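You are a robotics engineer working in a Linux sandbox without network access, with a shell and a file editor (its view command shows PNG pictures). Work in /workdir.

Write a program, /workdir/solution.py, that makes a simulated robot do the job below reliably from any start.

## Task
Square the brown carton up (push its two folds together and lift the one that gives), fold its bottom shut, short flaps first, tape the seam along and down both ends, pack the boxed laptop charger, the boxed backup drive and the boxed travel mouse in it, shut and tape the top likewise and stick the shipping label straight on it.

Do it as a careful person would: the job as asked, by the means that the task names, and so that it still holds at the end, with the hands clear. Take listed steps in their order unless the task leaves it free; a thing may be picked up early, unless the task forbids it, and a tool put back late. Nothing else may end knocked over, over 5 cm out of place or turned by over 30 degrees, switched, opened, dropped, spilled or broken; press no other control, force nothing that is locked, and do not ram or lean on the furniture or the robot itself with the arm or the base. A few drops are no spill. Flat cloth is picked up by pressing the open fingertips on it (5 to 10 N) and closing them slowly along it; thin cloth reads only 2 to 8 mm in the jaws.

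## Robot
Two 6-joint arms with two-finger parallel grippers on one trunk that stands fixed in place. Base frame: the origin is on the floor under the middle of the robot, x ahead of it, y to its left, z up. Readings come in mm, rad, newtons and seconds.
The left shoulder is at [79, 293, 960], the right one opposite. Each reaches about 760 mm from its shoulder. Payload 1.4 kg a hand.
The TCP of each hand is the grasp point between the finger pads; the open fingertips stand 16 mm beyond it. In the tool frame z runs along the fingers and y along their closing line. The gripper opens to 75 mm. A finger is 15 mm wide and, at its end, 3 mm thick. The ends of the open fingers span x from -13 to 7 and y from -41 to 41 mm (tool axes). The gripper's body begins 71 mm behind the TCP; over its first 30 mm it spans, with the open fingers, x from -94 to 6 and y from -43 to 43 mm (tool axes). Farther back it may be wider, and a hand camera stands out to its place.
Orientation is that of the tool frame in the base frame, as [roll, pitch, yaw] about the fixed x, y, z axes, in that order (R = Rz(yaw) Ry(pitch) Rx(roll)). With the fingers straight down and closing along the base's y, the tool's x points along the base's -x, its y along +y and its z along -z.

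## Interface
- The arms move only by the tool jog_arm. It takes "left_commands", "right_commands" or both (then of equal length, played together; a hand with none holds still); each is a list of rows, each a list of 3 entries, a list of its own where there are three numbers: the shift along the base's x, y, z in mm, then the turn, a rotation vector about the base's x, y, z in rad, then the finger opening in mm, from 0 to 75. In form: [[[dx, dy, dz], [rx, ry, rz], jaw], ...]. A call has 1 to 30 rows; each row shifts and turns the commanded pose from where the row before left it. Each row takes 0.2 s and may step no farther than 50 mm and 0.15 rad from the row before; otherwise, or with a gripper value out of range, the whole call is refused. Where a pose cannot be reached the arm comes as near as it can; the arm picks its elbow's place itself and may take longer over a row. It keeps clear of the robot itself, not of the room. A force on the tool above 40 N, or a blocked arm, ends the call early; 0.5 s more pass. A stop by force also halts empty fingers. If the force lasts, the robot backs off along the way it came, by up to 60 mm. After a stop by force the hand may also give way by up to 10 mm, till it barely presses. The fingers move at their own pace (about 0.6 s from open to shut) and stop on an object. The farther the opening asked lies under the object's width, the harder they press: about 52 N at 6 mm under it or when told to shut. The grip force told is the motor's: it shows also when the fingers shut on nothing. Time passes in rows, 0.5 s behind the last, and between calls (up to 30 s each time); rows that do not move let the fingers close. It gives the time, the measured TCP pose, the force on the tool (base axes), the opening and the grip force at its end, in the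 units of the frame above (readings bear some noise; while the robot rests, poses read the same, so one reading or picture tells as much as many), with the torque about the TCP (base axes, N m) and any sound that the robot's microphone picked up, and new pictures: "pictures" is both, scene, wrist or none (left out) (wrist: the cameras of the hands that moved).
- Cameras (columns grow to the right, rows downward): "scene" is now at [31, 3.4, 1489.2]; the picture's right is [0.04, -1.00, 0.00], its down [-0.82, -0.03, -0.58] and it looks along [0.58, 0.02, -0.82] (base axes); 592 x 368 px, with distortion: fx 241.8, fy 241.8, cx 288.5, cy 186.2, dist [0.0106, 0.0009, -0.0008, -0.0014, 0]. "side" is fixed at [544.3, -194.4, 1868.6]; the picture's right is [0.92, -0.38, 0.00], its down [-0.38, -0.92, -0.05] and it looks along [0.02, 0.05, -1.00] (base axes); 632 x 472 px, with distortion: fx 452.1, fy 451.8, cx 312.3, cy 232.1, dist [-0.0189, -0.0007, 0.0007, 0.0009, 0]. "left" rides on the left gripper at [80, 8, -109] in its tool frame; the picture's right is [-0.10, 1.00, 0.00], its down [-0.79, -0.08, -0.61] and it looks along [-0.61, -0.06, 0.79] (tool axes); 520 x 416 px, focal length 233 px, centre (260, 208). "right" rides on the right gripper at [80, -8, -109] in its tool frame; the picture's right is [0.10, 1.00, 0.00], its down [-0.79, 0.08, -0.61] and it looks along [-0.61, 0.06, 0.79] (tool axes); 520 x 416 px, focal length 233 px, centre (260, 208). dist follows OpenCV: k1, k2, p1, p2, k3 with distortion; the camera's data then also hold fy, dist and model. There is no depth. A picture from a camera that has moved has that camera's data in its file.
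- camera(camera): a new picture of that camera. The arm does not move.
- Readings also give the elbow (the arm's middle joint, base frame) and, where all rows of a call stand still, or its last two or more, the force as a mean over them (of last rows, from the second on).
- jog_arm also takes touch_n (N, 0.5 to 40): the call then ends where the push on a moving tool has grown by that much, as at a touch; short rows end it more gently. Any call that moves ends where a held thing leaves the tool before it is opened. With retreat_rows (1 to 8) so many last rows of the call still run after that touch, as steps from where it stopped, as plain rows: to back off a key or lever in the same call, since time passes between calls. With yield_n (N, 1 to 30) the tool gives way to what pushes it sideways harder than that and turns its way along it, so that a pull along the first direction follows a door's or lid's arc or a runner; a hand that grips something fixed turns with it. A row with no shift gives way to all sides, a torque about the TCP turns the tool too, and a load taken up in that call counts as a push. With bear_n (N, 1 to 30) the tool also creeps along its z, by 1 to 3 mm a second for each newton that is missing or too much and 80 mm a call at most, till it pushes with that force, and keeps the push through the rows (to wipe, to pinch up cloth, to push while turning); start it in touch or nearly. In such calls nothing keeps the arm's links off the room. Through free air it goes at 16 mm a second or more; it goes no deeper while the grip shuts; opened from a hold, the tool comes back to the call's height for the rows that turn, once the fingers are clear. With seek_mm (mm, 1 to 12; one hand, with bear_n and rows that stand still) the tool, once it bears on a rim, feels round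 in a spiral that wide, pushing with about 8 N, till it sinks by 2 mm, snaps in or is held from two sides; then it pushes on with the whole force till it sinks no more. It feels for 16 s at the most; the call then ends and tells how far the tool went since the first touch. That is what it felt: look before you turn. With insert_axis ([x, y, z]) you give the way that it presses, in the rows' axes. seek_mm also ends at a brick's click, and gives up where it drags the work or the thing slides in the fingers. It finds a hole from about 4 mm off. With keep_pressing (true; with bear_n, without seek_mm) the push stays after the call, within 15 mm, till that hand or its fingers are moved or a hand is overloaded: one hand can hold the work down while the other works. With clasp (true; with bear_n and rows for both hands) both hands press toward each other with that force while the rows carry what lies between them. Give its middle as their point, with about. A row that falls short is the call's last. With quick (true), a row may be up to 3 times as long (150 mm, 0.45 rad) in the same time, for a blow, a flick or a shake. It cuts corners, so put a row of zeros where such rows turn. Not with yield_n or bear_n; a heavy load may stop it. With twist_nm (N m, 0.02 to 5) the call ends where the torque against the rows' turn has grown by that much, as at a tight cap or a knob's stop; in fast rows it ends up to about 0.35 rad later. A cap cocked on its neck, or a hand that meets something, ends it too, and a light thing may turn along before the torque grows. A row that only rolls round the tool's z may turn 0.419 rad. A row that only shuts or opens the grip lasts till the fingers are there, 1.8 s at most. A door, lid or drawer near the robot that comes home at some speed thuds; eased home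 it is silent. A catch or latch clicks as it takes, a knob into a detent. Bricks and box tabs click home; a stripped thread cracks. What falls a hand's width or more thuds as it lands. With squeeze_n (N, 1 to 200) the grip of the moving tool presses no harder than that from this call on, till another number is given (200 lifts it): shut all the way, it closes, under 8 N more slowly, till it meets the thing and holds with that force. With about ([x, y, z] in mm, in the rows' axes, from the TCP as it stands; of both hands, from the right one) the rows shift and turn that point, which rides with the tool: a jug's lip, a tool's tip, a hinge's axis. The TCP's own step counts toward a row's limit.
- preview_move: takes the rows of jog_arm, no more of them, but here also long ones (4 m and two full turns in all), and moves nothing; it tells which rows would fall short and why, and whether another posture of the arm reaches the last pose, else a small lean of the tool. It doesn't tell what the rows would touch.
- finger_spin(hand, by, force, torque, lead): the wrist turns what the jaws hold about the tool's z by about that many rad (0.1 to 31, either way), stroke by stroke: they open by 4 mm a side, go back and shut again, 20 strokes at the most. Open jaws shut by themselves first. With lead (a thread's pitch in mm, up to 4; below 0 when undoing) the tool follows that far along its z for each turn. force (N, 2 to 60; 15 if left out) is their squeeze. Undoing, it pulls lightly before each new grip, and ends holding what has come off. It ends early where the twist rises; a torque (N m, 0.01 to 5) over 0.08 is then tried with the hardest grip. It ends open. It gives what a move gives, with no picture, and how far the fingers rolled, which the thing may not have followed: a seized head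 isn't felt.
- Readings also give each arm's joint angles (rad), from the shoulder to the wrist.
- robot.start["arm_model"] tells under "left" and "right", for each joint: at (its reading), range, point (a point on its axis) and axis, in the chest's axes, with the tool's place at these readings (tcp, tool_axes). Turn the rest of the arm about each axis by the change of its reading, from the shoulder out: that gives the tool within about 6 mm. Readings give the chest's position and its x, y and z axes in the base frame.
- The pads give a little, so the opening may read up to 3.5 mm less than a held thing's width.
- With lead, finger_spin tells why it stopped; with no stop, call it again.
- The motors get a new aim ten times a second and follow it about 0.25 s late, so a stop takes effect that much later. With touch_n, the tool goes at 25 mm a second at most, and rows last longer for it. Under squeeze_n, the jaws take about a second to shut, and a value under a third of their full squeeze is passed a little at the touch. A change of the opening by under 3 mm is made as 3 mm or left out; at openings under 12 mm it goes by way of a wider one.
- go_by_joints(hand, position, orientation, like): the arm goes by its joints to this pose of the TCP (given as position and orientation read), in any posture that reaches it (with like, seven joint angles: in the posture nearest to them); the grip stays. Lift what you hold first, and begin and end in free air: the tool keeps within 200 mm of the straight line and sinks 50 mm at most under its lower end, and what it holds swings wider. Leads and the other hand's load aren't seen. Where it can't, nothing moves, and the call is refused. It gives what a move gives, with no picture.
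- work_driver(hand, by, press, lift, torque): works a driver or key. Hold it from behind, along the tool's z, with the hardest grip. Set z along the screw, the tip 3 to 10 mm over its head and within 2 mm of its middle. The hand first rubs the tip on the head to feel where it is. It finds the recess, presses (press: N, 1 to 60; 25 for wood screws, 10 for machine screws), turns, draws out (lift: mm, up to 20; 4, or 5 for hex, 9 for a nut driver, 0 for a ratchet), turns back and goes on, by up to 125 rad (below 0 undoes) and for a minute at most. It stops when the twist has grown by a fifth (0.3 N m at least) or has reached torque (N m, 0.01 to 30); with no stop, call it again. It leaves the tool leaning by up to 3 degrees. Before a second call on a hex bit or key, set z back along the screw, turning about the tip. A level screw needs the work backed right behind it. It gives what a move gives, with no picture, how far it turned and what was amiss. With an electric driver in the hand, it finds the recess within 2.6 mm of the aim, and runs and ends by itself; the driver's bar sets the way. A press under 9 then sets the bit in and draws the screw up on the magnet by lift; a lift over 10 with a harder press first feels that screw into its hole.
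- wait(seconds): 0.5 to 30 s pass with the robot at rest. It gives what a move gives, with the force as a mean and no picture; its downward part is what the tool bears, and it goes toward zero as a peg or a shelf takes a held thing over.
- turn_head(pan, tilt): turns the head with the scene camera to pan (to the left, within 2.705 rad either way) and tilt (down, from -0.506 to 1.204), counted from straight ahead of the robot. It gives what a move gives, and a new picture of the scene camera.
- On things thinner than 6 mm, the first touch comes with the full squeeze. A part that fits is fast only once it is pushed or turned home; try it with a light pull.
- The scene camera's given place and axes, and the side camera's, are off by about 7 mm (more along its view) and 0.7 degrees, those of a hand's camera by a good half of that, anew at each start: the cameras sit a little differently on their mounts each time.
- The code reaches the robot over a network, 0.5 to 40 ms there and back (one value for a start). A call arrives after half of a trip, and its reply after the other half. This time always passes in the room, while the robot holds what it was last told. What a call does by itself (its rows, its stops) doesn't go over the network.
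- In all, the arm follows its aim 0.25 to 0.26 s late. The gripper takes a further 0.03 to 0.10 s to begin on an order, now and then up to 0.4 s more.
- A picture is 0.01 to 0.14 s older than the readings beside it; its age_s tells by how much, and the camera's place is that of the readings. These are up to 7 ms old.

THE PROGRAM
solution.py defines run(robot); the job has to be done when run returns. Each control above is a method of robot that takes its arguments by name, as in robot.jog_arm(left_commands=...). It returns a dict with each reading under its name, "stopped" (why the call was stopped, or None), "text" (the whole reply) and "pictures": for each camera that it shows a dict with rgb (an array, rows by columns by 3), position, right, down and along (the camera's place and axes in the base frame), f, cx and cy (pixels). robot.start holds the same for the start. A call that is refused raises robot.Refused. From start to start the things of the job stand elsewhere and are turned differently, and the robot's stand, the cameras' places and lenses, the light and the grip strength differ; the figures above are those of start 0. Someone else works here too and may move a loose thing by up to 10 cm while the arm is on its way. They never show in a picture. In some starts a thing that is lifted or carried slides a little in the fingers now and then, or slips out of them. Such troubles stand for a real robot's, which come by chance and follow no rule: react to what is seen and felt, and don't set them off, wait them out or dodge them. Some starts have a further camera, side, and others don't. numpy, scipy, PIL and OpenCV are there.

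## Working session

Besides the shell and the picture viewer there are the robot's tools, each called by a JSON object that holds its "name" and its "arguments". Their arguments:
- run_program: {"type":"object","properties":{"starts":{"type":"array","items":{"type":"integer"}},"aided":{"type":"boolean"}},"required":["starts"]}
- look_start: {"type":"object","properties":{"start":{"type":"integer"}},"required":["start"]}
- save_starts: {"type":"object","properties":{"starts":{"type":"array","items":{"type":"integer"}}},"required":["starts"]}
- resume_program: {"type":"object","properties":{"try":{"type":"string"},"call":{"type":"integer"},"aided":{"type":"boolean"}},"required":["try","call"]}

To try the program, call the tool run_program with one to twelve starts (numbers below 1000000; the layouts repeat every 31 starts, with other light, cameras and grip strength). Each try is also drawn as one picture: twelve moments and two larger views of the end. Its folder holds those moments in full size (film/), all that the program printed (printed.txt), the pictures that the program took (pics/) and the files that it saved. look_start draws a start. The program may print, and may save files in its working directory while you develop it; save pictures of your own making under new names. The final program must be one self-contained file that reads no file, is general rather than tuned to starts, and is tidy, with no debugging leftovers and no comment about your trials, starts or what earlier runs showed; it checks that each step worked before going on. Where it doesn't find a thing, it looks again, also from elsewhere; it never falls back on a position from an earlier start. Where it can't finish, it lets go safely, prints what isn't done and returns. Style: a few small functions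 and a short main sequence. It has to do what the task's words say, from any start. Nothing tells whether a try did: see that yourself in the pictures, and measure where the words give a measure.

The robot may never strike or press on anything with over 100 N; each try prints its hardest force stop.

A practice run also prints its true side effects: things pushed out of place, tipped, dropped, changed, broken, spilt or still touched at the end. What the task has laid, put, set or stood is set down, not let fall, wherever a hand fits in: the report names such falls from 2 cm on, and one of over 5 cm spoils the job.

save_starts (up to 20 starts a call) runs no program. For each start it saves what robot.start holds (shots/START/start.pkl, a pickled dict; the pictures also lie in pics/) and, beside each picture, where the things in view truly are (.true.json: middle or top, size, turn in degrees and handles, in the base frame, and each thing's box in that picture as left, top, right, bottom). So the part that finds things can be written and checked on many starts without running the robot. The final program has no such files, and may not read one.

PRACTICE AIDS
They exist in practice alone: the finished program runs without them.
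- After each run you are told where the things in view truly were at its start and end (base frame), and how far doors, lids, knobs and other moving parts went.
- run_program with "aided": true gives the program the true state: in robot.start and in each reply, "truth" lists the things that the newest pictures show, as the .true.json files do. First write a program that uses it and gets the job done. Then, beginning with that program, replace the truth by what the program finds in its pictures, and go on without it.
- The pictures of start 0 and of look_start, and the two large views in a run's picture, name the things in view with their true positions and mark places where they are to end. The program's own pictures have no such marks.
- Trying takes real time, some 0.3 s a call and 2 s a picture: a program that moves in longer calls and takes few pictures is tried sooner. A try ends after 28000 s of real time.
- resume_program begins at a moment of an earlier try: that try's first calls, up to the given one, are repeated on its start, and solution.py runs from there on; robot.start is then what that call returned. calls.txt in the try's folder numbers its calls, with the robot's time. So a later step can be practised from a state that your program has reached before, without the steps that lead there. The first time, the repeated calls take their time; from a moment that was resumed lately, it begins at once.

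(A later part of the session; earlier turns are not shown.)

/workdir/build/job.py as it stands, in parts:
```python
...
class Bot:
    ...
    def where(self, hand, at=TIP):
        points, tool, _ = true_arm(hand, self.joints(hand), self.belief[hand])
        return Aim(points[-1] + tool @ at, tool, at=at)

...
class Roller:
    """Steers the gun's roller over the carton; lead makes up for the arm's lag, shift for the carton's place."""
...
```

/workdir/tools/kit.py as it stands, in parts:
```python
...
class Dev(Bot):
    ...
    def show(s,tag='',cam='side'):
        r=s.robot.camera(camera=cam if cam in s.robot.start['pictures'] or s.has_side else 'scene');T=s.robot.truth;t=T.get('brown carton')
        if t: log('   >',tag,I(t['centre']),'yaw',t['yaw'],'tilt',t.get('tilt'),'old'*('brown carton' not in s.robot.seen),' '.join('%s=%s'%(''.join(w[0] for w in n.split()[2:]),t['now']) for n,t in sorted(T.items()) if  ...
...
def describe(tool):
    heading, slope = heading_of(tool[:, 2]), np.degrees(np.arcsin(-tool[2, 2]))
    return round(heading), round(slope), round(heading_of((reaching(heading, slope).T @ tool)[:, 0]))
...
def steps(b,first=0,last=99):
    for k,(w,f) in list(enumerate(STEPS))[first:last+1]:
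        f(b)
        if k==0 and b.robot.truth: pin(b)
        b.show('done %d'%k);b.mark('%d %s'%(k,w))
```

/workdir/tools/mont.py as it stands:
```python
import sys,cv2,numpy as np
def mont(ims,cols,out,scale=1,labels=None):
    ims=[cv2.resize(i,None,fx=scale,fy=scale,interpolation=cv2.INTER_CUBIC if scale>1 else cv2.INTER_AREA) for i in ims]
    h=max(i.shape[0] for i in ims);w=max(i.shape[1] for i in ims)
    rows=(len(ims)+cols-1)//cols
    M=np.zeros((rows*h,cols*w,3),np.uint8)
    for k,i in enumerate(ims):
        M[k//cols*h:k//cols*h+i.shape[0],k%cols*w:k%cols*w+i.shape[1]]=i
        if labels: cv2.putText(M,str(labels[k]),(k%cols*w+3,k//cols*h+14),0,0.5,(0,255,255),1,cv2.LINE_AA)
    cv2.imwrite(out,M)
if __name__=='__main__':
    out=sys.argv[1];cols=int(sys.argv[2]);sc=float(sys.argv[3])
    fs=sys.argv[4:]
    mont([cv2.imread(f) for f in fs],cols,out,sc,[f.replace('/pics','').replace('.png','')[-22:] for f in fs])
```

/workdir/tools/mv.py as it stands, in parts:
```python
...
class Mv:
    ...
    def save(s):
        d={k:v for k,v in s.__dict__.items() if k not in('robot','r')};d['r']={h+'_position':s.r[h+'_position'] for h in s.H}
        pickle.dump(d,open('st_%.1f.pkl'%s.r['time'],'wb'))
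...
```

View /workdir/runs/155_start68/film/11_594s.png

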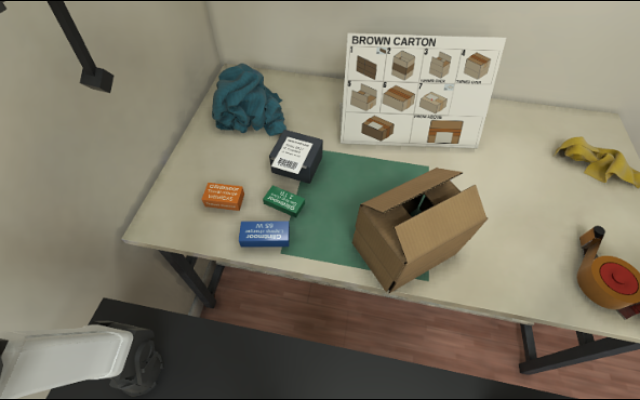

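```bash
cd /workdir; ls runs/155_start68/pics/*.png | tail -6; ls runs/155_start73/pics/*.png | sed -n '50,70p' | xargs -n1 basename | tr '\n' ' '; grep -n "" runs/155_start68/calls.txt | sed -n '335,372p' | cut -c1-150
```

```text
runs/155_start68/pics/352_scene.png
runs/155_start68/pics/353_right.png
runs/155_start68/pics/358_right.png
runs/155_start68/pics/362_right.png
runs/155_start68/pics/363_right.png
runs/155_start68/pics/389_side.png
210_right.png 211_side.png 229_scene.png 233_left.png 234_right.png 235_side.png 240_scene.png 241_left.png 242_right.png 247_side.png 249_side.png 251_scene.png 252_left.png 255_scene.png 256_left.png 257_right.png 263_side.png 271_side.png 273_scene.png 276_scene.png 277_left.png 335:335 559.2 s jog_arm
336:336 560.3 s jog_arm
337:337 561.4 s jog_arm
338:338 562.5 s jog_arm
339:339 563.7 s jog_arm
340:340 564.6 s jog_arm
341:341 566.7 s jog_arm
342:342 568.4 s jog_arm
343:343 573.0 s jog_arm
344:344 576.7 s jog_arm
345:345 583.2 s jog_arm
346:346 586.9 s jog_arm
347:347 587.9 s jog_arm
348:348 589.6 s jog_arm
349:349 590.7 s jog_arm
350:350 592.2 s jog_arm
351:351 593.9 s jog_arm
352:352 593.9 s camera
```

```bash
cd /workdir; ls runs/155_start73/pics/*.png | xargs -n1 basename | awk -F_ '$1>335 && $1<400' | tr '\n' ' '; python3 tools/mont.py /tmp/o.png 3 1 runs/155_start68/pics/{353,358,362}_right.png
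```

```text
336_scene.png 337_left.png 338_right.png 346_side.png 350_side.png 355_scene.png 356_left.png 357_right.png 366_side.png 370_scene.png 371_right.png 376_right.png 380_right.png 381_right.png 397_scene.png 398_left.png 399_right.png 
```

View /tmp/o.png

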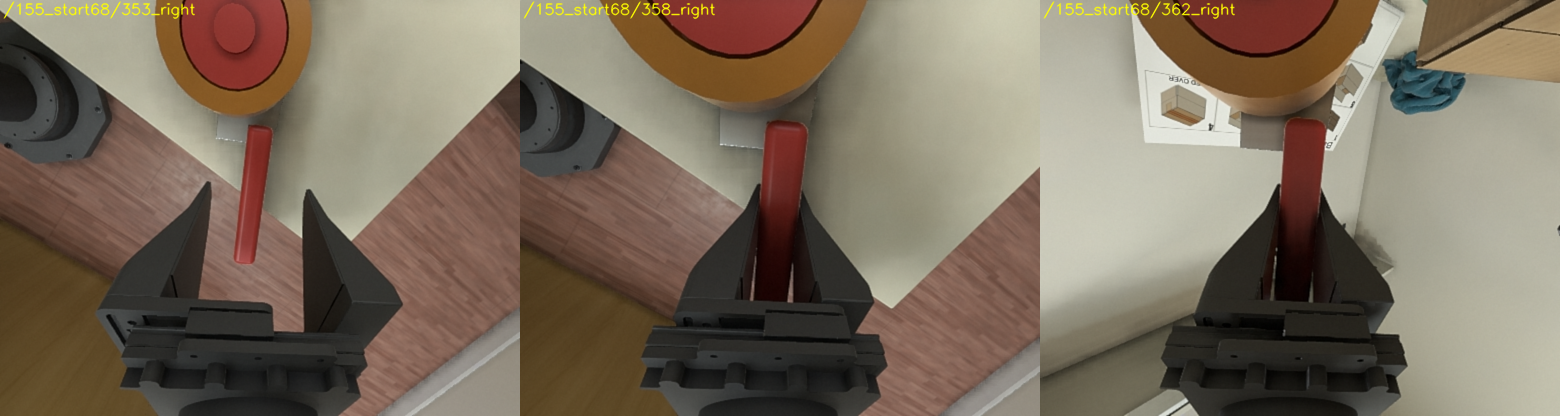

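```bash
cd /workdir; tools/sol <<'EOF'
old=job.Roller.lay
def lay(s,places,out,rips,ease_off=True):
    try: old(s,places,out,rips,ease_off)
    finally:
        b.show('lay');b.show('lay','scene');b.show('lay','left');T=b.robot.truth;log('   gun',T['red tape gun'],[k for k in T if 'tape' in k])
        log('   hand',b.where('right').point,describe(b.where('right').tool), b.where('right',WORK_GRASP.T @ (ROLLER - HANDLE)).point)
        log({k:v for k,v in T.items() if 'wall' in k})
    raise SystemError
job.Roller.lay=lay
steps(b,5,5)
EOF
```

```text
(no output)
```

{"name": "resume_program", "arguments": {"try": "155_start68", "call": 314, "aided": true}}

```text
start 68: the program ran to its end; ended at 593 s after 40 calls; force stops 0; side effects: none; picture: runs/156_start68/film.png
truly, at the start (base frame, mm): boxed laptop charger middle [406.0, 197.0, 757.0], turned 102.0 degrees; brown carton inside top [462.0, -101.0, 818.0], turned -79.0 degrees; boxed backup drive middle [515.0, 175.0, 752.0], turned 75.0 degrees; boxed travel mouse middle [494.0, 335.0, 758.0], turned -86.0 degrees; shipping label middle [627.0, 175.0, 815.0], turned -99.0 degrees; brown carton left bottom flap middle [416.0, -79.0, 748.0], turned to 0.0 degrees (shut 90.0, open 0.0); brown carton front bottom flap middle [418.0, -110.0, 742.0], turned to 0.0 degrees (shut 90.0, open 0.0); brown carton left wall middle [494.0, -63.0, 748.0], turned to 2.0 degrees (shut 90.0, open 0.0); brown carton back bottom flap middle [448.0, -257.0, 751.0], turned to 0.0 degrees (shut 90.0, open 0.0); brown carton left top flap middle [573.0, -48.0, 748.0], turned to 0.0 degrees (shut 90.0, open 0.0); brown carton back wall middle [530.0, -240.0, 751.0], turned to 178.0 degrees (shut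 90.0, open 0.0); label feeder middle [653.0, 172.0, 777.0], turned -99.0 degrees; brown carton front top flap middle [583.0, -76.0, 742.0], turned to 0.0 degrees (shut 90.0, open 0.0)
truly, at the end (base frame, mm): brown carton middle [389.0, -198.0, 861.0], turned -50.0 degrees; boxed laptop charger middle [406.0, 197.0, 757.0], turned 102.0 degrees; brown carton inside top [447.0, -149.0, 901.0], turned -50.0 degrees; boxed backup drive middle [515.0, 175.0, 752.0], turned 75.0 degrees; boxed travel mouse middle [494.0, 335.0, 758.0], turned -86.0 degrees; shipping label middle [627.0, 175.0, 815.0], turned -99.0 degrees; red tape gun middle [411.0, -631.0, 769.0], turned 33.0 degrees
truly, parts that move: brown carton left bottom flap turns from 90 (shut) to 0 (open) degrees: 0 at the start, 0 to 91.1 on the way, 87 at the end; brown carton front bottom flap turns from 90 (shut) to 0 (open) degrees: 0 at the start, -7.6 to 90.3 on the way, 51.3 at the end; brown carton left wall turns from 90 (shut) to 0 (open) degrees: 2 at the start, 2 to 135 on the way, 89.9 at the end; brown carton back bottom flap turns from 90 (shut) to 0 (open) degrees: 0 at the start, -24.4 to 90.3 on the way, 51.3 at the end; brown carton left top flap turns from 90 (shut) to 0 (open) degrees: 0 at the start, -0.2 to 0 on the way, -0.2 at the end; brown carton back wall turns from 90 (shut) to 0 (open) degrees: 178 at the start, 45 to 178 on the way, 90.1 at the end; brown carton front top flap turns from 90 (shut) to 0 (open) degrees: 0 at the start, -2.1 to 5.7 on the way, 1.2 at the end; brown carton back top flap turns from 90 (shut) to 0 (open) degrees: 0 at the start, -0.2 to 3.3 on the way, 0.4 at the end
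```

```bash
cd /workdir; grep -E "^   # (-120.5|hub|heard)|^   gun|^   hand|^\{|FAILED|>" runs/156_start68/log.txt | cut -c1-900; ls runs/156_start68/pics | tail -12
```

```text
   # hub [ 54 132] [0 7]
   # -120.5 -47.0 miss [ 0  1 -2] [ 0  1 -2] [0 0 0] [-6  1 -3]
   # -120.5 -47.0 miss [ 5  2 -1] [ 0  1 -1] [0 0 0] [-8  1 -3]
   # -120.5 -38.5 miss [ 3  1 -3] [0 0 0] [3 0 0] [-6 -1 -6]
   # -120.5 -30.0 miss [0 0 0] [ 0 -1  2] [6 0 0] [-5  0 -6]
   # -120.5 -21.5 miss [-1  0  6] [ 0 -1  2] [6 0 0] [-3 -2 -6]
   # -120.5 -13.0 miss [0 0 3] [ 0 -1 -2] [5 0 0] [-3 -1 -7]
   # -120.5 -13.0 miss [-2  1  1] [ 0 -1 -3] [5 0 0] [-5  1 -4]
   # heard []
   > lay [ 415 -226  861] yaw -49.0 tilt 90  bbf=90.3 fbf=90.3 lbf=90.0 lw=89.9 rbf=90.0 
   > lay [ 415 -226  861] yaw -49.0 tilt 90  bbf=90.3 fbf=90.3 lbf=90.0 lw=89.9 rbf=90.0 
   > lay [ 415 -226  861] yaw -49.0 tilt 90  bbf=90.3 fbf=90.3 lbf=90.0 lw=89.9 rbf=90.0 
   gun {'name': 'red tape gun', 'centre': [614.0, -329.0, 1017.0], 'size': [307.0, 125.0, 58.0], 'yaw': 109.0, 'tilt': 96, 'foot_top_z': [850.0, 1184.0], 'handles': [[612.0, -343.0, 1111.0]]} ['red tape gun']
   hand [ 612.8 -323.5 1084.5] (48, 18, 18) [ 541.5 -263.   896.8]
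{'brown carton left wall': {'name': 'brown carton left wall', 'centre': [403.0, -95.0, 861.0], 'moves': 'turns', 'axis': [0.0, 0.0, 1.0], 'pivot': [461.0, -47.0, 861.0], 'now': 89.9, 'shut_open': [90.0, 0.0]}, 'brown carton back wall': {'name': 'brown carton back wall', 'centre': [531.0, -126.0, 861.0], 'moves': 'turns', 'axis': [0.0, 0.0, 1.0], 'pivot': [598.0, -206.0, 861.0], 'now': 90.1, 'shut_open': [90.0, 0.0]}, 'brown carton right wall': {'name': 'brown carton right wall', 'centre': [543.0, -257.0, 861.0], 'moves': 'turns', 'axis': [0.0, 0.0, 1.0], 'pivot': [485.0, -305.0, 861.0], 'now': 89.9, 'shut_open': [90.0, 0.0]}}
FAILED Trouble('the tape does not stick') [('steps', 147), ('tape_seam', 2094), ('<genexpr>', 2094), ('tape_once', 2080), ('run_tape', 2056), ('lay', 7)]
   >  [ 389 -198  861] yaw -50.0 tilt 90   
372_right.json
372_right.png
373_right.json
373_right.png
386_side.json
386_side.png
387_scene.json
387_scene.png
388_left.json
388_left.png
400_side.json
400_side.png
```

```bash
cd /workdir; python3 - <<'EOF'
from PIL import Image
a=Image.open('runs/156_start68/pics/386_side.png');b=Image.open('runs/156_start68/pics/387_scene.png');c=Image.open('runs/156_start68/pics/388_left.png')
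print(a.size,b.size,c.size)
o=Image.new('RGB',(a.width+b.width+c.width,max(a.height,b.height,c.height)))
o.paste(a,(0,0));o.paste(b,(a.width,0));o.paste(c,(a.width+b.width,0));o.save('/tmp/o.png')
EOF
```

```text
(632, 472) (592, 368) (520, 416)
```

View /tmp/o.png

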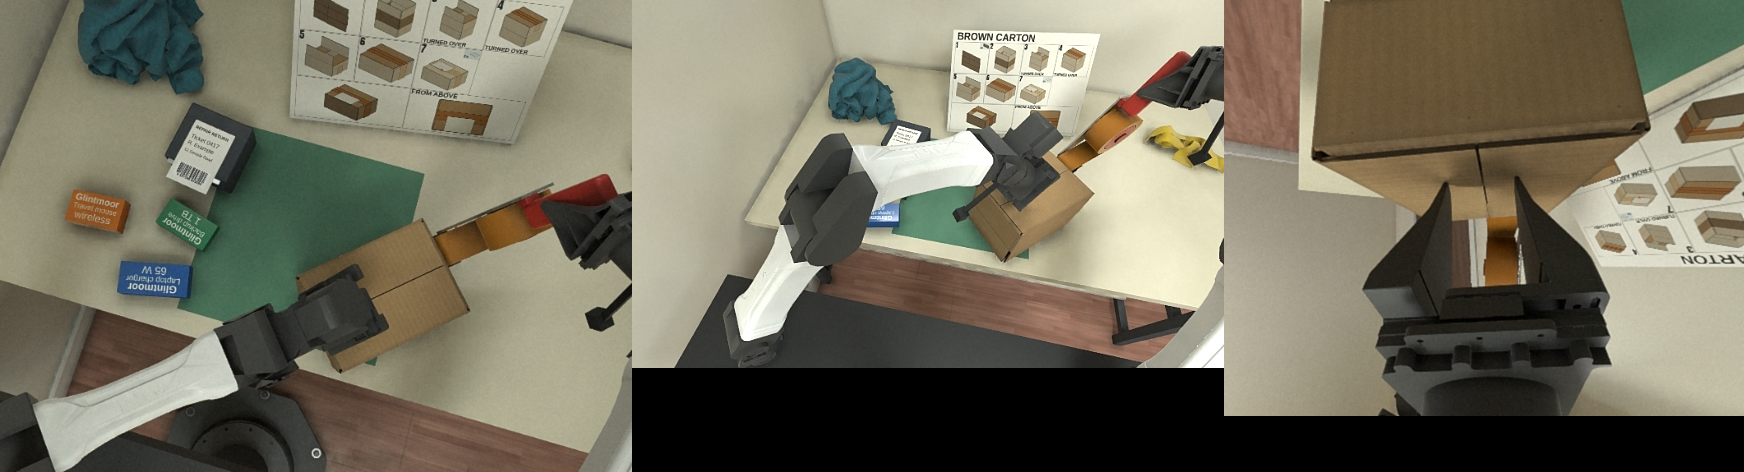

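```bash
cd /workdir; python3 - <<'EOF'
from PIL import Image
a=Image.open('runs/156_start68/pics/386_side.png').crop((380,160,620,340)).resize((960,720),Image.LANCZOS)
b=Image.open('runs/156_start68/pics/387_scene.png').crop((390,40,590,220)).resize((800,720),Image.LANCZOS)
o=Image.new('RGB',(1760,720));o.paste(a,(0,0));o.paste(b,(960,0));o.save('/tmp/o.png')
EOF
cat src/30_things.py | sed -n '60,110p'
```

```text
    left end, and the hinges come in the order left, right, near, far.
    """
    middle, along, across = on_bench(pose, rim), level(pose[2]), level(pose[2] - 90 + pose[3])
    ends = [(middle + side * (LONG + BOARD) / 2 * along - 4 * Z, SHORT / 2 * across, side * np.cross(across, Z))
            for side in (1, -1)]
    return ends + [(middle - side * (SHORT + BOARD) / 2 * across, LONG / 2 * along, side * np.cross(along, Z))
                   for side in (1, -1)]


def box_shape(rim, pose):
    solids = []
    for (middle, half, inward), angle in zip(hinges(rim, pose), pose[4:]):
        drop, flap = (middle[2] - BENCH) / 2 * Z, FLAP / 2 * mix(Z, inward, angle)
        skin = BOARD * mix(-inward, Z, angle)
        solids.append(slab('card', middle - drop + BOARD / 2 * inward, half, drop, -BOARD * inward))
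        solids.append(slab('card', middle + flap - skin / 2, half - 3 * unit(half), flap, skin))
    return solids


def gun_solids(middle, u, v):
    """The tape gun's roll, hub, steel plate and handle; u runs from the handle to the roller, the hub is at u x v."""
    w, ring = np.cross(u, v), np.array([mix(u, v, angle) for angle in range(0, 360, 20)])
    plate = np.array([[-80, 12], [27, 14], [104, -56], [94, -64], [-80, -44]]) @ [u, v]
    return [prism('orange', middle - 25 * w + 54 * ring, 50 * w), prism('red', middle + 24 * w + 38.3 * ring, 2 * w),
            prism('steel', middle - 29 * w + plate, 2 * w), slab('red', middle - 127 * u - 26.5 * v - 15 * w, 64 * u, 10.5 * v, 30 * w)]


def gun_shape(pose):
    """The tape gun lying hub up, about the roll's middle."""
    origin, u, v = placed(pose)
    roll, hub, _, handle = gun_solids(origin + 29 * Z, u, v)
    return [roll, hub, handle]


def overturned_shape(pose):
    origin, u, v = placed(pose)
    roll, _, plate, handle = gun_solids(origin + 29 * mix(Z, -u, 4), mix(u, Z, 4), -v)
    return [roll, plate, handle]


def on_edge_shape(pose):
    """The tape gun standing on its roll and the end of its handle, hub to its left."""
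    origin, u, _ = placed(pose)
    return gun_solids(origin + 54 * Z, mix(u, Z, 21), mix(-Z, u, 21))[::3]


def feeder_shape(pose):
    """The label feeder and the label on it, about the label's middle; u runs across the label."""
    origin, u, v = placed(pose)
    return [slab('dark', origin + 26 * v, 60 * u, 59 * v, 74 * Z),
            slab('white', origin + 75 * Z, 38.5 * u, 57.5 * v, 0.1 * Z)]
```

View /tmp/o.png

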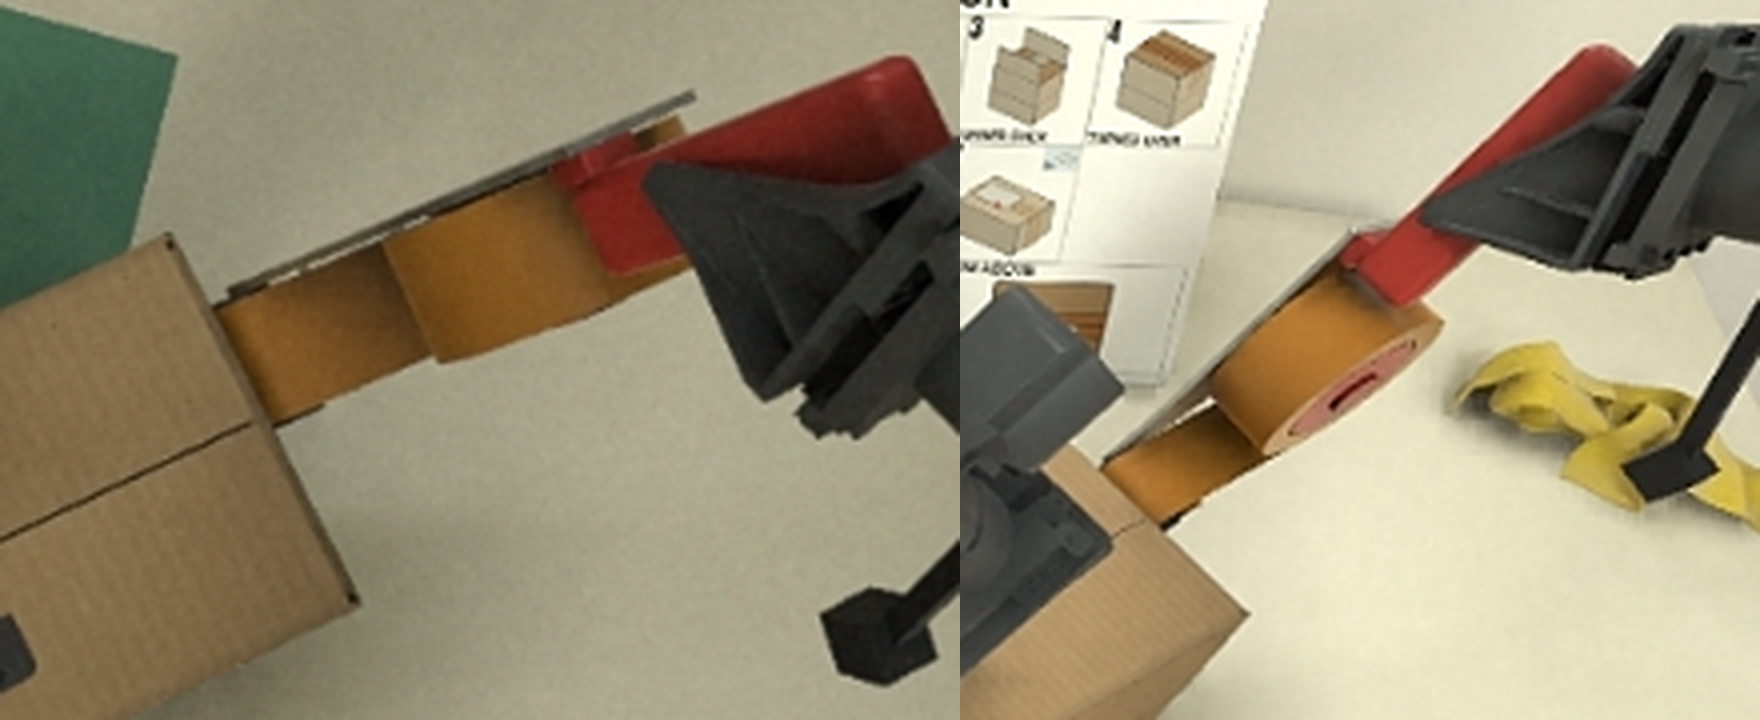

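```bash
cd /workdir; cat src/20_sight.py
```

```text
# ---------------------------------------------------------------- estimating from pictures

Solid = namedtuple('Solid', 'colour corners')
ARM_SIGMA = np.r_[[0.009] * 3, [0.035] * 3, 8, 4, 3, [4] * 3, [0.006] * 3]
HEAD_SIGMA = np.r_[[7] * 3, [0.012] * 3]
JITTER = np.r_[[0.0022] * 3, [0.0042] * 3]


class Belief:
    """All that is estimated (arm errors, camera mounts, things), as one Gaussian in named blocks."""

    def __init__(self):
        self.mean, self.cov, self.slots, self.shapes = np.zeros(0), np.zeros((0, 0)), {}, {}

    def __getitem__(self, name):
        return self.mean[self.slots[name]]

    def set(self, name, value, sigma, shape=None):
        self.drop(name)
        self.slots[name] = len(self.mean) + np.arange(len(sigma))
        self.mean = np.r_[self.mean, np.broadcast_to(value, len(sigma))]
        self.cov = np.pad(self.cov, (0, len(sigma)))
        self.loosen(name, sigma)
        if shape:
            self.shapes[name] = shape

    def loosen(self, name, sigma):
        self.cov[self.slots[name], self.slots[name]] += np.square(sigma)

    def drop(self, name):
        self.shapes.pop(name, None)
        gone = self.slots.pop(name, None)
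        if gone is not None:
            self.mean = np.delete(self.mean, gone)
            self.cov = np.delete(np.delete(self.cov, gone, 0), gone, 1)
            self.slots = {k: v - len(gone) * (v[0] > gone[0]) for k, v in self.slots.items()}

    def solids(self, name):
        return self.shapes[name](self[name])


class View:
    """A picture, its colour classes, and where its camera is believed to be."""

    def __init__(self, camera, picture, joints=None, mount=None):
        self.camera, self.joints, self.mount = camera, joints, mount
        self.rgb = cv2.GaussianBlur(np.asarray(picture['rgb'], np.float32), (0, 0), 0.8)
        self.focal = np.array([picture['f'], picture.get('fy', picture['f'])])
        self.centre = np.array([picture['cx'], picture['cy']])
        self.dist = picture.get('dist', np.zeros(5))
        self.told = camera_pose(picture)
        self.eye, self.axes = self.told
        self.masks, self.unhidden = {}, np.ones(self.rgb.shape[:2], bool)

    def place(self, belief, jitter=0.0):
        """Put the camera where it is believed; returns how it moves with its block and jitter."""
        block = belief[self.camera]
        if self.joints is None:
            self.eye, self.axes = self.told[0] + block[:3], rot(block[3:]) @ self.told[1]
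            return np.eye(6), np.zeros((6, 6))
        points, tool, axes = true_arm(self.camera, self.joints + jitter, block)
        self.eye = points[-1] + tool @ (self.mount[0] + block[9:12])
        self.axes = tool @ rot(block[12:]) @ self.mount[1]
        by_joint = np.vstack([np.cross(axes, self.eye - points[:6]).T, axes.T])
        return np.hstack([by_joint, np.eye(6, 3), np.kron(np.eye(2), tool)]), by_joint

    def project(self, points):
        local = (points - self.eye) @ self.axes
        xy = local[..., :2] / np.maximum(local[..., 2:], 1.0)
        k1, k2, p1, p2, k3 = self.dist
        r2 = np.minimum(np.square(xy).sum(-1, keepdims=True), 4)
        skew = np.array([p2, p1])
        xy = xy * (1 + r2 * (k1 + r2 * (k2 + r2 * k3)) + 2 * (xy @ skew)[..., None]) + r2 * skew
        return self.centre + self.focal * xy

    def sample(self, image, points):
        return read_at(image, self.project(points))

    def hide(self, centres, radii):
        """Leave out what some balls cover."""
        covered, depths = np.zeros(self.unhidden.shape, np.uint8), (centres - self.eye) @ self.axes[:, 2]
        for pixel, radius, depth in zip(self.project(centres), radii, depths):
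            if depth > radius + 20:
                cv2.circle(covered, tuple(pixel.round().astype(int).tolist()), int(self.focal[0] * radius / depth + 2), 1, -1)
        self.unhidden &= covered == 0

    def bench_colour(self):
        ground = self.sample(self.rgb, bench_grid(0, 10)[25:60, 25:125]).reshape(-1, 3)
        ground = ground[ground.min(1) > 40]
        low, high = np.percentile(ground.min(1), [75, 92])
        return np.median(ground[(ground.min(1) >= low) & (ground.min(1) <= high)], 0)

    def classify(self, bench_colour):
        """Sort the pixels by their colour relative to that of the bench top."""
        logs = np.log((self.rgb + 4) / (bench_colour + 4))
        red, blue, light = logs[..., 0] - logs[..., 1], logs[..., 2] - logs[..., 1], logs.mean(2)
        off_mat, off_roll = np.hypot(red + 0.385, blue + 0.07), red - 0.13 + 0.53 * blue
        masks = dict(
            mat=(off_mat < 0.08) & (light > -1.4),
            bench=(abs(red) < 0.09) & (abs(blue) < 0.12) & (light > -0.6),
            card=(np.hypot(red - 0.17, blue + 0.21) < 0.08) & (light > -1.8),
            blue=(blue > 0.2) & (red < -0.09),
            green=(red < -0.14) & (abs(blue - 0.39 * red - 0.07) < 0.09) & (off_mat > 0.06),
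            orange=(red > 0.15) & (blue < -0.6 * red) & (off_roll > np.interp(blue, [-0.34, -0.3, 0], [-0.15, 0.02, -0.13]))
            & ((red > 0.25) | (blue > -0.33)),
            red=(red > 0.55) & (blue > -0.25),
            dark=(light < -0.8) & (abs(red + 0.03) < 0.15) & (blue > -0.11) & (blue < 0.21),
            steel=(abs(red) < 0.1) & (blue > np.interp(light, [-0.7, -0.4], [-0.08, 0.035])),
            white=(light > -0.3) & (abs(red + 0.04) < 0.06) & (blue > 0.045))
        masks['orange'] |= (red > 0.09) & (light > -0.03) & (blue > -0.25) & (blue < 0.06)
        for colour in ('blue', 'green', 'orange'):
            masks[colour] = binary_fill_holes(masks[colour])
        masks['open'] = self.unhidden
        if self.joints is not None:
            blobs = cv2.connectedComponents(masks['dark'].astype(np.uint8))[1]
            hand = (blobs == np.bincount(blobs[-60:].ravel(), masks['dark'][-60:].ravel()).argmax())
            masks['open'] = self.unhidden & (cv2.dilate(hand.astype(np.uint8), np.ones((5, 5))) == 0)
        self.masks = {name: (mask & masks['open']).astype(np.float32) for name, mask in masks.items()}

    def beside(self, colour):
        """What may lie next to the outline of a solid of this colour."""
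        if colour in ('mat', 'white'):
            return self.masks['bench' if colour == 'mat' else 'dark']
        return self.masks['open'] * (1 - self.masks[colour]) * (1 - self.masks['dark'])


def camera_pose(picture):
    u, _, vt = np.linalg.svd(np.column_stack([picture[k] for k in ('right', 'down', 'along')]))
    return np.array(picture['position'], float), u @ vt


def read_at(image, pixels):
    return cv2.remap(image, pixels.astype(np.float32), None, cv2.INTER_LINEAR)


def bench_grid(height, step):
    x, y = np.meshgrid(np.arange(100, 850, step), np.arange(-850, 550, step), indexing='ij')
    return np.dstack([x, y, np.full(x.shape, BENCH + height)])


def prism(colour, outline, rise):
    """A convex solid: an outline and the same outline shifted by rise."""
    return Solid(colour, np.vstack([outline, np.asarray(outline) + rise]))


def slab(colour, middle, half_a, half_b, rise):
    return prism(colour, middle + np.array([half_a + half_b, half_b - half_a,
                                            -half_a - half_b, half_a - half_b]), rise)


def faces(solid):
    """Outward normals and offsets of a solid's sides, then of its two ends."""
    first, second = np.split(solid.corners, 2)
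    along = np.roll(first, -1, 0) - first
    normals = np.vstack([np.cross(along, second - first), [np.cross(along[0], along[1])] * 2])
    on_face = np.vstack([first, first[:1], second[:1]])
    normals *= (np.sign((normals * (on_face - solid.corners.mean(0))).sum(1))
                / np.linalg.norm(normals, axis=1))[:, None]
    return normals, (normals * on_face).sum(1)


def ray_depth(solid, eye, rays):
    """How far rays from the eye go before they meet the solid (inf where they miss it)."""
    normals, offsets = faces(solid)
    rate = rays @ normals.T + 1e-12
    depth = (offsets - normals @ eye) / rate
    enter, leave = np.where(rate < 0, depth, 0).max(1), np.where(rate > 0, depth, np.inf).min(1)
    return np.where(enter < leave, enter, np.inf)


def outline_edges(solid, eye):
    """Index pairs of the corners between which the solid's outline runs."""
    normals, offsets = faces(solid)
    seen = normals @ eye > offsets
    n = len(seen) - 2
    return [pair for k in range(n) for pair, other in (
        ((k, (k + 1) % n), n), ((n + k, n + (k + 1) % n), n + 1), ((k, n + k), (k - 1) % n))
        if seen[k] != seen[other]]


def outline_points(view, solids, others):
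    """Points on the visible outline: solid index, corner weights, outward direction, edge number."""
    corners = np.vstack([solid.corners for solid in solids])
    rows, first = [], 0
    for index, solid in enumerate(solids):
        for i, j in outline_edges(solid, view.eye):
            a, b = solid.corners[i], solid.corners[j]
            count = int(np.linalg.norm(b - a) / 7 + 0.5)
            if count:
                out = unit(np.cross(a - view.eye, b - view.eye))
                out *= np.sign(out @ (a - solid.corners.mean(0)))
                rows += [(index, first + i, first + j, (k + 0.5) / count, *out) for k in range(count)]
        first += len(solid.corners)
    rows = np.array(rows)
    index, i, j = rows[:, :3].astype(int).T
    weights = np.eye(first)[i] * (1 - rows[:, 3:4]) + np.eye(first)[j] * rows[:, 3:4]
    rays = weights @ corners - view.eye
    pixels = view.project(weights @ corners)
    keep = (rays @ view.axes[:, 2] > 40) & (pixels > 4).all(1)
    keep &= (pixels < np.array(view.rgb.shape[1::-1]) - 5).all(1)
    rays += rows[:, 4:] * (rays @ view.axes[:, 2:]) * 3 / view.focal[0]
    colours = np.array([solid.colour for solid in solids])[index]
    for solid in solids + others:
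        depth = ray_depth(solid, view.eye, rays)
        keep &= (depth > 0.995) & (np.isinf(depth) | (colours != solid.colour))
    return colours[keep], weights[keep], rows[keep, 4:], (i * first + j)[keep]


Match = namedtuple('Match', 'name weights pixels normals trust expected')


def match_outline(view, belief, name, reach):
    """Search across the thing's expected outline, up to reach pixels, for its colour's border."""
    solids = belief.solids(name)
    others = [solid for other in belief.shapes if other != name for solid in belief.solids(other)]
    colours, weights, outward, edge = outline_points(view, solids, others)
    if not len(edge):
        return Match(name, weights, np.zeros((0, 2)), np.zeros((0, 2)), np.zeros(0), 0)
    pixels = view.project(weights @ np.vstack([solid.corners for solid in solids]))
    normals = outward @ view.axes[:, :2]
    normals /= np.linalg.norm(normals, axis=1)[:, None]
    steps = np.arange(-reach - 3, reach + 3.1, 0.5)
    lines = pixels[:, None] + steps[:, None] * normals[:, None]
    rgb = read_at(view.rgb, lines)
    slope = np.linalg.norm(rgb[:, 7:-5] - rgb[:, 5:-7], axis=2)
    score = np.zeros_like(slope)
    for colour in set(colours):
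        border = read_at(view.masks[colour], lines)[:, :-12] * read_at(view.beside(colour), lines)[:, 12:]
        score[colours == colour] = (border * slope)[colours == colour]
    row, peak = np.arange(len(edge)), score.argmax(1).clip(1, score.shape[1] - 2)
    before, top, after = (slope[row, peak + k] for k in (-1, 0, 1))
    found = (score[row, peak] > 5) & (top >= before) & (top >= after)
    shift = steps[peak + 6] + 0.25 * (before - after) / np.minimum(before - 2 * top + after, -1e-3)
    crowd = np.bincount(edge, found)[edge]
    return Match(name, weights[found], (pixels + shift[:, None] * normals)[found], normals[found],
                 1 / (0.3 + 0.12 * crowd[found]), len(edge))


def corner_slopes(belief, name):
    """A thing's corners and their derivatives by its parameters."""
    def corners(values):
        return np.vstack([solid.corners for solid in belief.shapes[name](values)])
    here = corners(belief[name])
    return here, np.dstack([(corners(belief[name] + step) - here) / 1e-3
                            for step in 1e-3 * np.eye(len(belief[name]))])


def misfit(view, belief, key, matches, shapes):
    """The matched points' distances from the outlines (pixels), and their Jacobian."""
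    by_block, by_jitter = view.place(belief, belief[key])
    errors, jacobians = [], []
    for match in matches:
        corners, slopes = shapes[match.name]
        points = match.weights @ corners
        local = (points - view.eye) @ view.axes
        across = match.normals * view.focal / local[:, 2:]
        by_point = np.c_[across, -(across * local[:, :2]).sum(1) / local[:, 2]] @ view.axes.T
        by_camera = np.c_[-by_point, np.cross(by_point, points - view.eye)]
        jacobian = np.zeros((len(points), len(belief.mean)))
        jacobian[:, belief.slots[view.camera]] = by_camera @ by_block
        jacobian[:, belief.slots[key]] = by_camera @ by_jitter
        jacobian[:, belief.slots[match.name]] = np.einsum(
            'nk,nkp->np', by_point, np.tensordot(match.weights, slopes, 1))
        errors.append(((view.project(points) - match.pixels) * match.normals).sum(1))
        jacobians.append(jacobian)
    return np.hstack(errors), np.vstack(jacobians)


def refine(belief, views, reaches, names=None, rough=False):
    """Fit the belief to the views; returns for each thing the share of its outline that fits."""
    names = names or list(belief.shapes)
    for key in range(len(views)):
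        belief.set(key, 0, JITTER)
    prior, prior_info = belief.mean.copy(), np.linalg.inv(belief.cov)
    for reach in reaches:
        matches = []
        for key, view in enumerate(views):
            view.place(belief, belief[key])
            matches.append([match_outline(view, belief, name, reach) for name in names])
        for _ in range(3):
            shapes = {name: corner_slopes(belief, name) for name in names}
            info, pull, fits = prior_info.copy(), prior_info @ (belief.mean - prior), []
            for key, view in enumerate(views):
                errors, jacobian = misfit(view, belief, key, matches[key], shapes)
                weight = np.hstack([m.trust for m in matches[key]]) / (1 + (errors / (reach / 4)) ** 2)
                weight /= max(1, reach / 4) ** 2
                info += jacobian.T @ (jacobian * weight[:, None])
                pull += jacobian.T @ (errors * weight)
                fits += np.split(abs(errors) < 1.5, np.cumsum([len(m.trust) for m in matches[key]])[:-1])
            belief.mean -= np.linalg.solve(info, pull)
    if not rough:
        belief.cov = np.linalg.inv(info)
    for key in range(len(views)):
        belief.drop(key)
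    good = np.reshape([fit.sum() for fit in fits], (len(views), -1)).sum(0)
    expected = np.array([[m.expected for m in row] for row in matches]).sum(0)
    return dict(zip(names, good / (expected + 3)))


def top_view(views, colours, heights):
    """For each place on the bench, the share of the pictures that show these colours over it at both heights."""
    grids = [bench_grid(height - BENCH, 5) for height in heights]
    votes, voters = 0, 0.3
    for view in views:
        rays, mask = grids[1] - view.eye, np.max([view.masks[colour] for colour in colours], 0)
        good = (rays @ view.axes[:, 2] > 50) & (-rays[..., 2] > 0.35 * np.linalg.norm(rays, axis=2))
        good = good * np.min([view.sample(view.masks['open'], grid) for grid in grids], 0)
        votes = votes + good * np.min([view.sample(mask, grid) for grid in grids], 0)
        voters = voters + good
    return (votes / voters).astype(np.float32)


def parts_of(solids):
    """The corners of a thing's parts: of its solids that share a colour and a level."""
    return [(colour, np.vstack([solid.corners for solid in group])) for (colour, _), group in
            groupby(solids, lambda solid: (solid.colour, solid.corners[:, 2].mean() // 20))]


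def search(views, shape, turns, hint=(0, 0, 0), taken=()):
    """Slide and turn a shape's top view over the bench; returns its best [x, y, turn] and score.

    Poses near the hint are favoured, and those near the places that are taken left out.
    """
    parts, best, places = parts_of(shape(ZERO)), (None, -np.inf), bench_grid(0, 5)[..., :2]
    vacant = np.prod([np.linalg.norm(places - place[:2], axis=2) > radius for place, radius in taken], 0)
    maps = [top_view(views, [colour for colour, _ in parts[k:]], np.percentile(corners[:, 2], [25, 75]))
            for k, (_, corners) in enumerate(parts)]
    half = int(max(np.hypot(*corners[:, :2].T).max() for _, corners in parts) / 5) + 6
    for angle in turns:
        score = vacant
        for seen, (_, corners) in zip(maps, parts_of(shape([0, 0, angle]))):
            hull = cv2.convexHull(np.round((corners[:, 1::-1] / 5 + half) * 8).astype(np.int32))
            stamp = cv2.fillConvexPoly(np.zeros((2 * half + 1,) * 2, np.float32), hull, 1.0, shift=3)
            rim = cv2.dilate(stamp, np.ones((7, 7))) - stamp
            match = cv2.filter2D(seen, -1, (stamp - rim) / stamp.sum(), borderType=cv2.BORDER_CONSTANT)
            score = score * np.maximum(match, 0) ** (1 / len(parts))
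        score += 0.12 * (np.linalg.norm(places - hint[:2], axis=2) < 12) * (abs(wrap(angle - hint[2], 180)) < 9)
        if score.max() > best[1]:
            best = np.r_[places.reshape(-1, 2)[score.argmax()], angle], score.max()
    return best
```

```bash
cd /workdir; cat /tmp/t3.py; cat src/10_base.py | sed -n '1,75p' | grep -E "^def |^[A-Z]" ; ls runs/156_start68/pics | head -20 | tr '\n' ' '; cat runs/156_start68/pics/372_right.json
```

```text
import sys; sys.path.insert(0,'/workdir/tools')
from kit import *
import json
from PIL import Image
def load(run,mark,pics):
    f=sorted(glob.glob('/workdir/runs/%s/mark_*.pkl'%mark),key=lambda f:float(f.split('mark_')[1][:-4]))[-1];d,n,T,pos=pickle.load(open(f,'rb'))
    B=d['belief'];views=[]
    for p in pics:
        c=p.split('_')[1]
        j=json.load(open('/workdir/runs/%s/pics/%s.json'%(run,p)));j['rgb']=np.array(Image.open('/workdir/runs/%s/pics/%s.png'%(run,p)).convert('RGB'))
        if c=='scene': v=View(c,j)
        else:
            eye,axes=camera_pose(j);m=d['mounts'][c];tool=axes@m[1].T;q=inverse(c,eye-tool@m[0],tool)[0];v=View(c,j,q,m)
        v.place(B);v.classify(d['bench_colours'][c]);v.raw=j['rgb'];views.append(v)
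    return B,views
def draw(B,views,names,scale=2,box=None):
    out=[]
    for v in views:
        v.place(B);im=cv2.resize(v.raw,None,fx=scale,fy=scale,interpolation=cv2.INTER_CUBIC)
        for name in names:
            for s in B.solids(name):
                for i,k in outline_edges(s,v.eye):
                    P=np.linspace(s.corners[i],s.corners[k],20);P=P[(P-v.eye)@v.axes[:,2]>30]
                    if len(P)>1: cv2.polylines(im,[(scale*(v.project(P)+.5)-.5).round().astype(np.int32)],False,(0,255,255))
        c=(scale*v.project(on_bench(B[names[0]],20))).astype(int);x0=int(np.clip(c[0]-330,0,im.shape[1]-660));y0=int(np.clip(c[1]-200,0,im.shape[0]-400));out.append(im[y0:y0+400,x0:x0+660])
    Image.fromarray(np.hstack(out)).save('/tmp/o.png')
if __name__=='__main__':
    B,views=load('137_start52','136_start52',['877_scene','880_right','884_right'])
    def flipped(pose):
        origin,u,v=placed(pose);ring=np.array([mix(u,v,a) for a in range(0,360,20)])
        return [prism('orange',origin+4*Z+54*ring,50*Z),slab('red',origin-127*u+26.5*v+14*Z,64*u,10.5*v,30*Z)]
    for vs in (views[:1],views[:2],views):
        print(search(vs,gun_shape,range(-180,180,6)),search(vs,flipped,range(-180,180,6)))
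    p,s=search(views[:2],flipped,range(-180,180,6));B.set('gun',p,[10,10,6],flipped)
    print(refine(B,views,(14,9,6,4),['mat','gun']),B['gun'])
    draw(B,views,['gun'])
Lengths are in mm, forces in N, angles in degrees (joint angles and rotation vectors in rad).
X, Y, Z = np.eye(3)
ZERO = np.zeros(3)
HANDS = ('left', 'right')
CAMERAS = ('scene', *HANDS)
BENCH, ROOM_LEFT = 740.0, 480.0
def succeeds(step, *arguments):
def unit(v):
def rot(vector):
def rotvec(matrix):
def turn(axis, degrees):
def mix(a, b, degrees):
def level(heading):
def heading_of(v):
def wrap(degrees, period=360):
362_scene.json 362_scene.png 363_right.json 363_right.png 368_right.json 368_right.png 372_right.json 372_right.png 373_right.json 373_right.png 386_side.json 386_side.png 387_scene.json 387_scene.png 388_left.json 388_left.png 400_side.json 400_side.png {"position": [506.8, -411.9, 967.8], "right": [-0.6688, 0.7386, -0.0847], "down": [-0.2732, -0.1382, 0.9519], "along": [0.6914, 0.6598, 0.2942], "f": 233.3, "cx": 260.0, "cy": 208.0, "age_s": 0.101}
```

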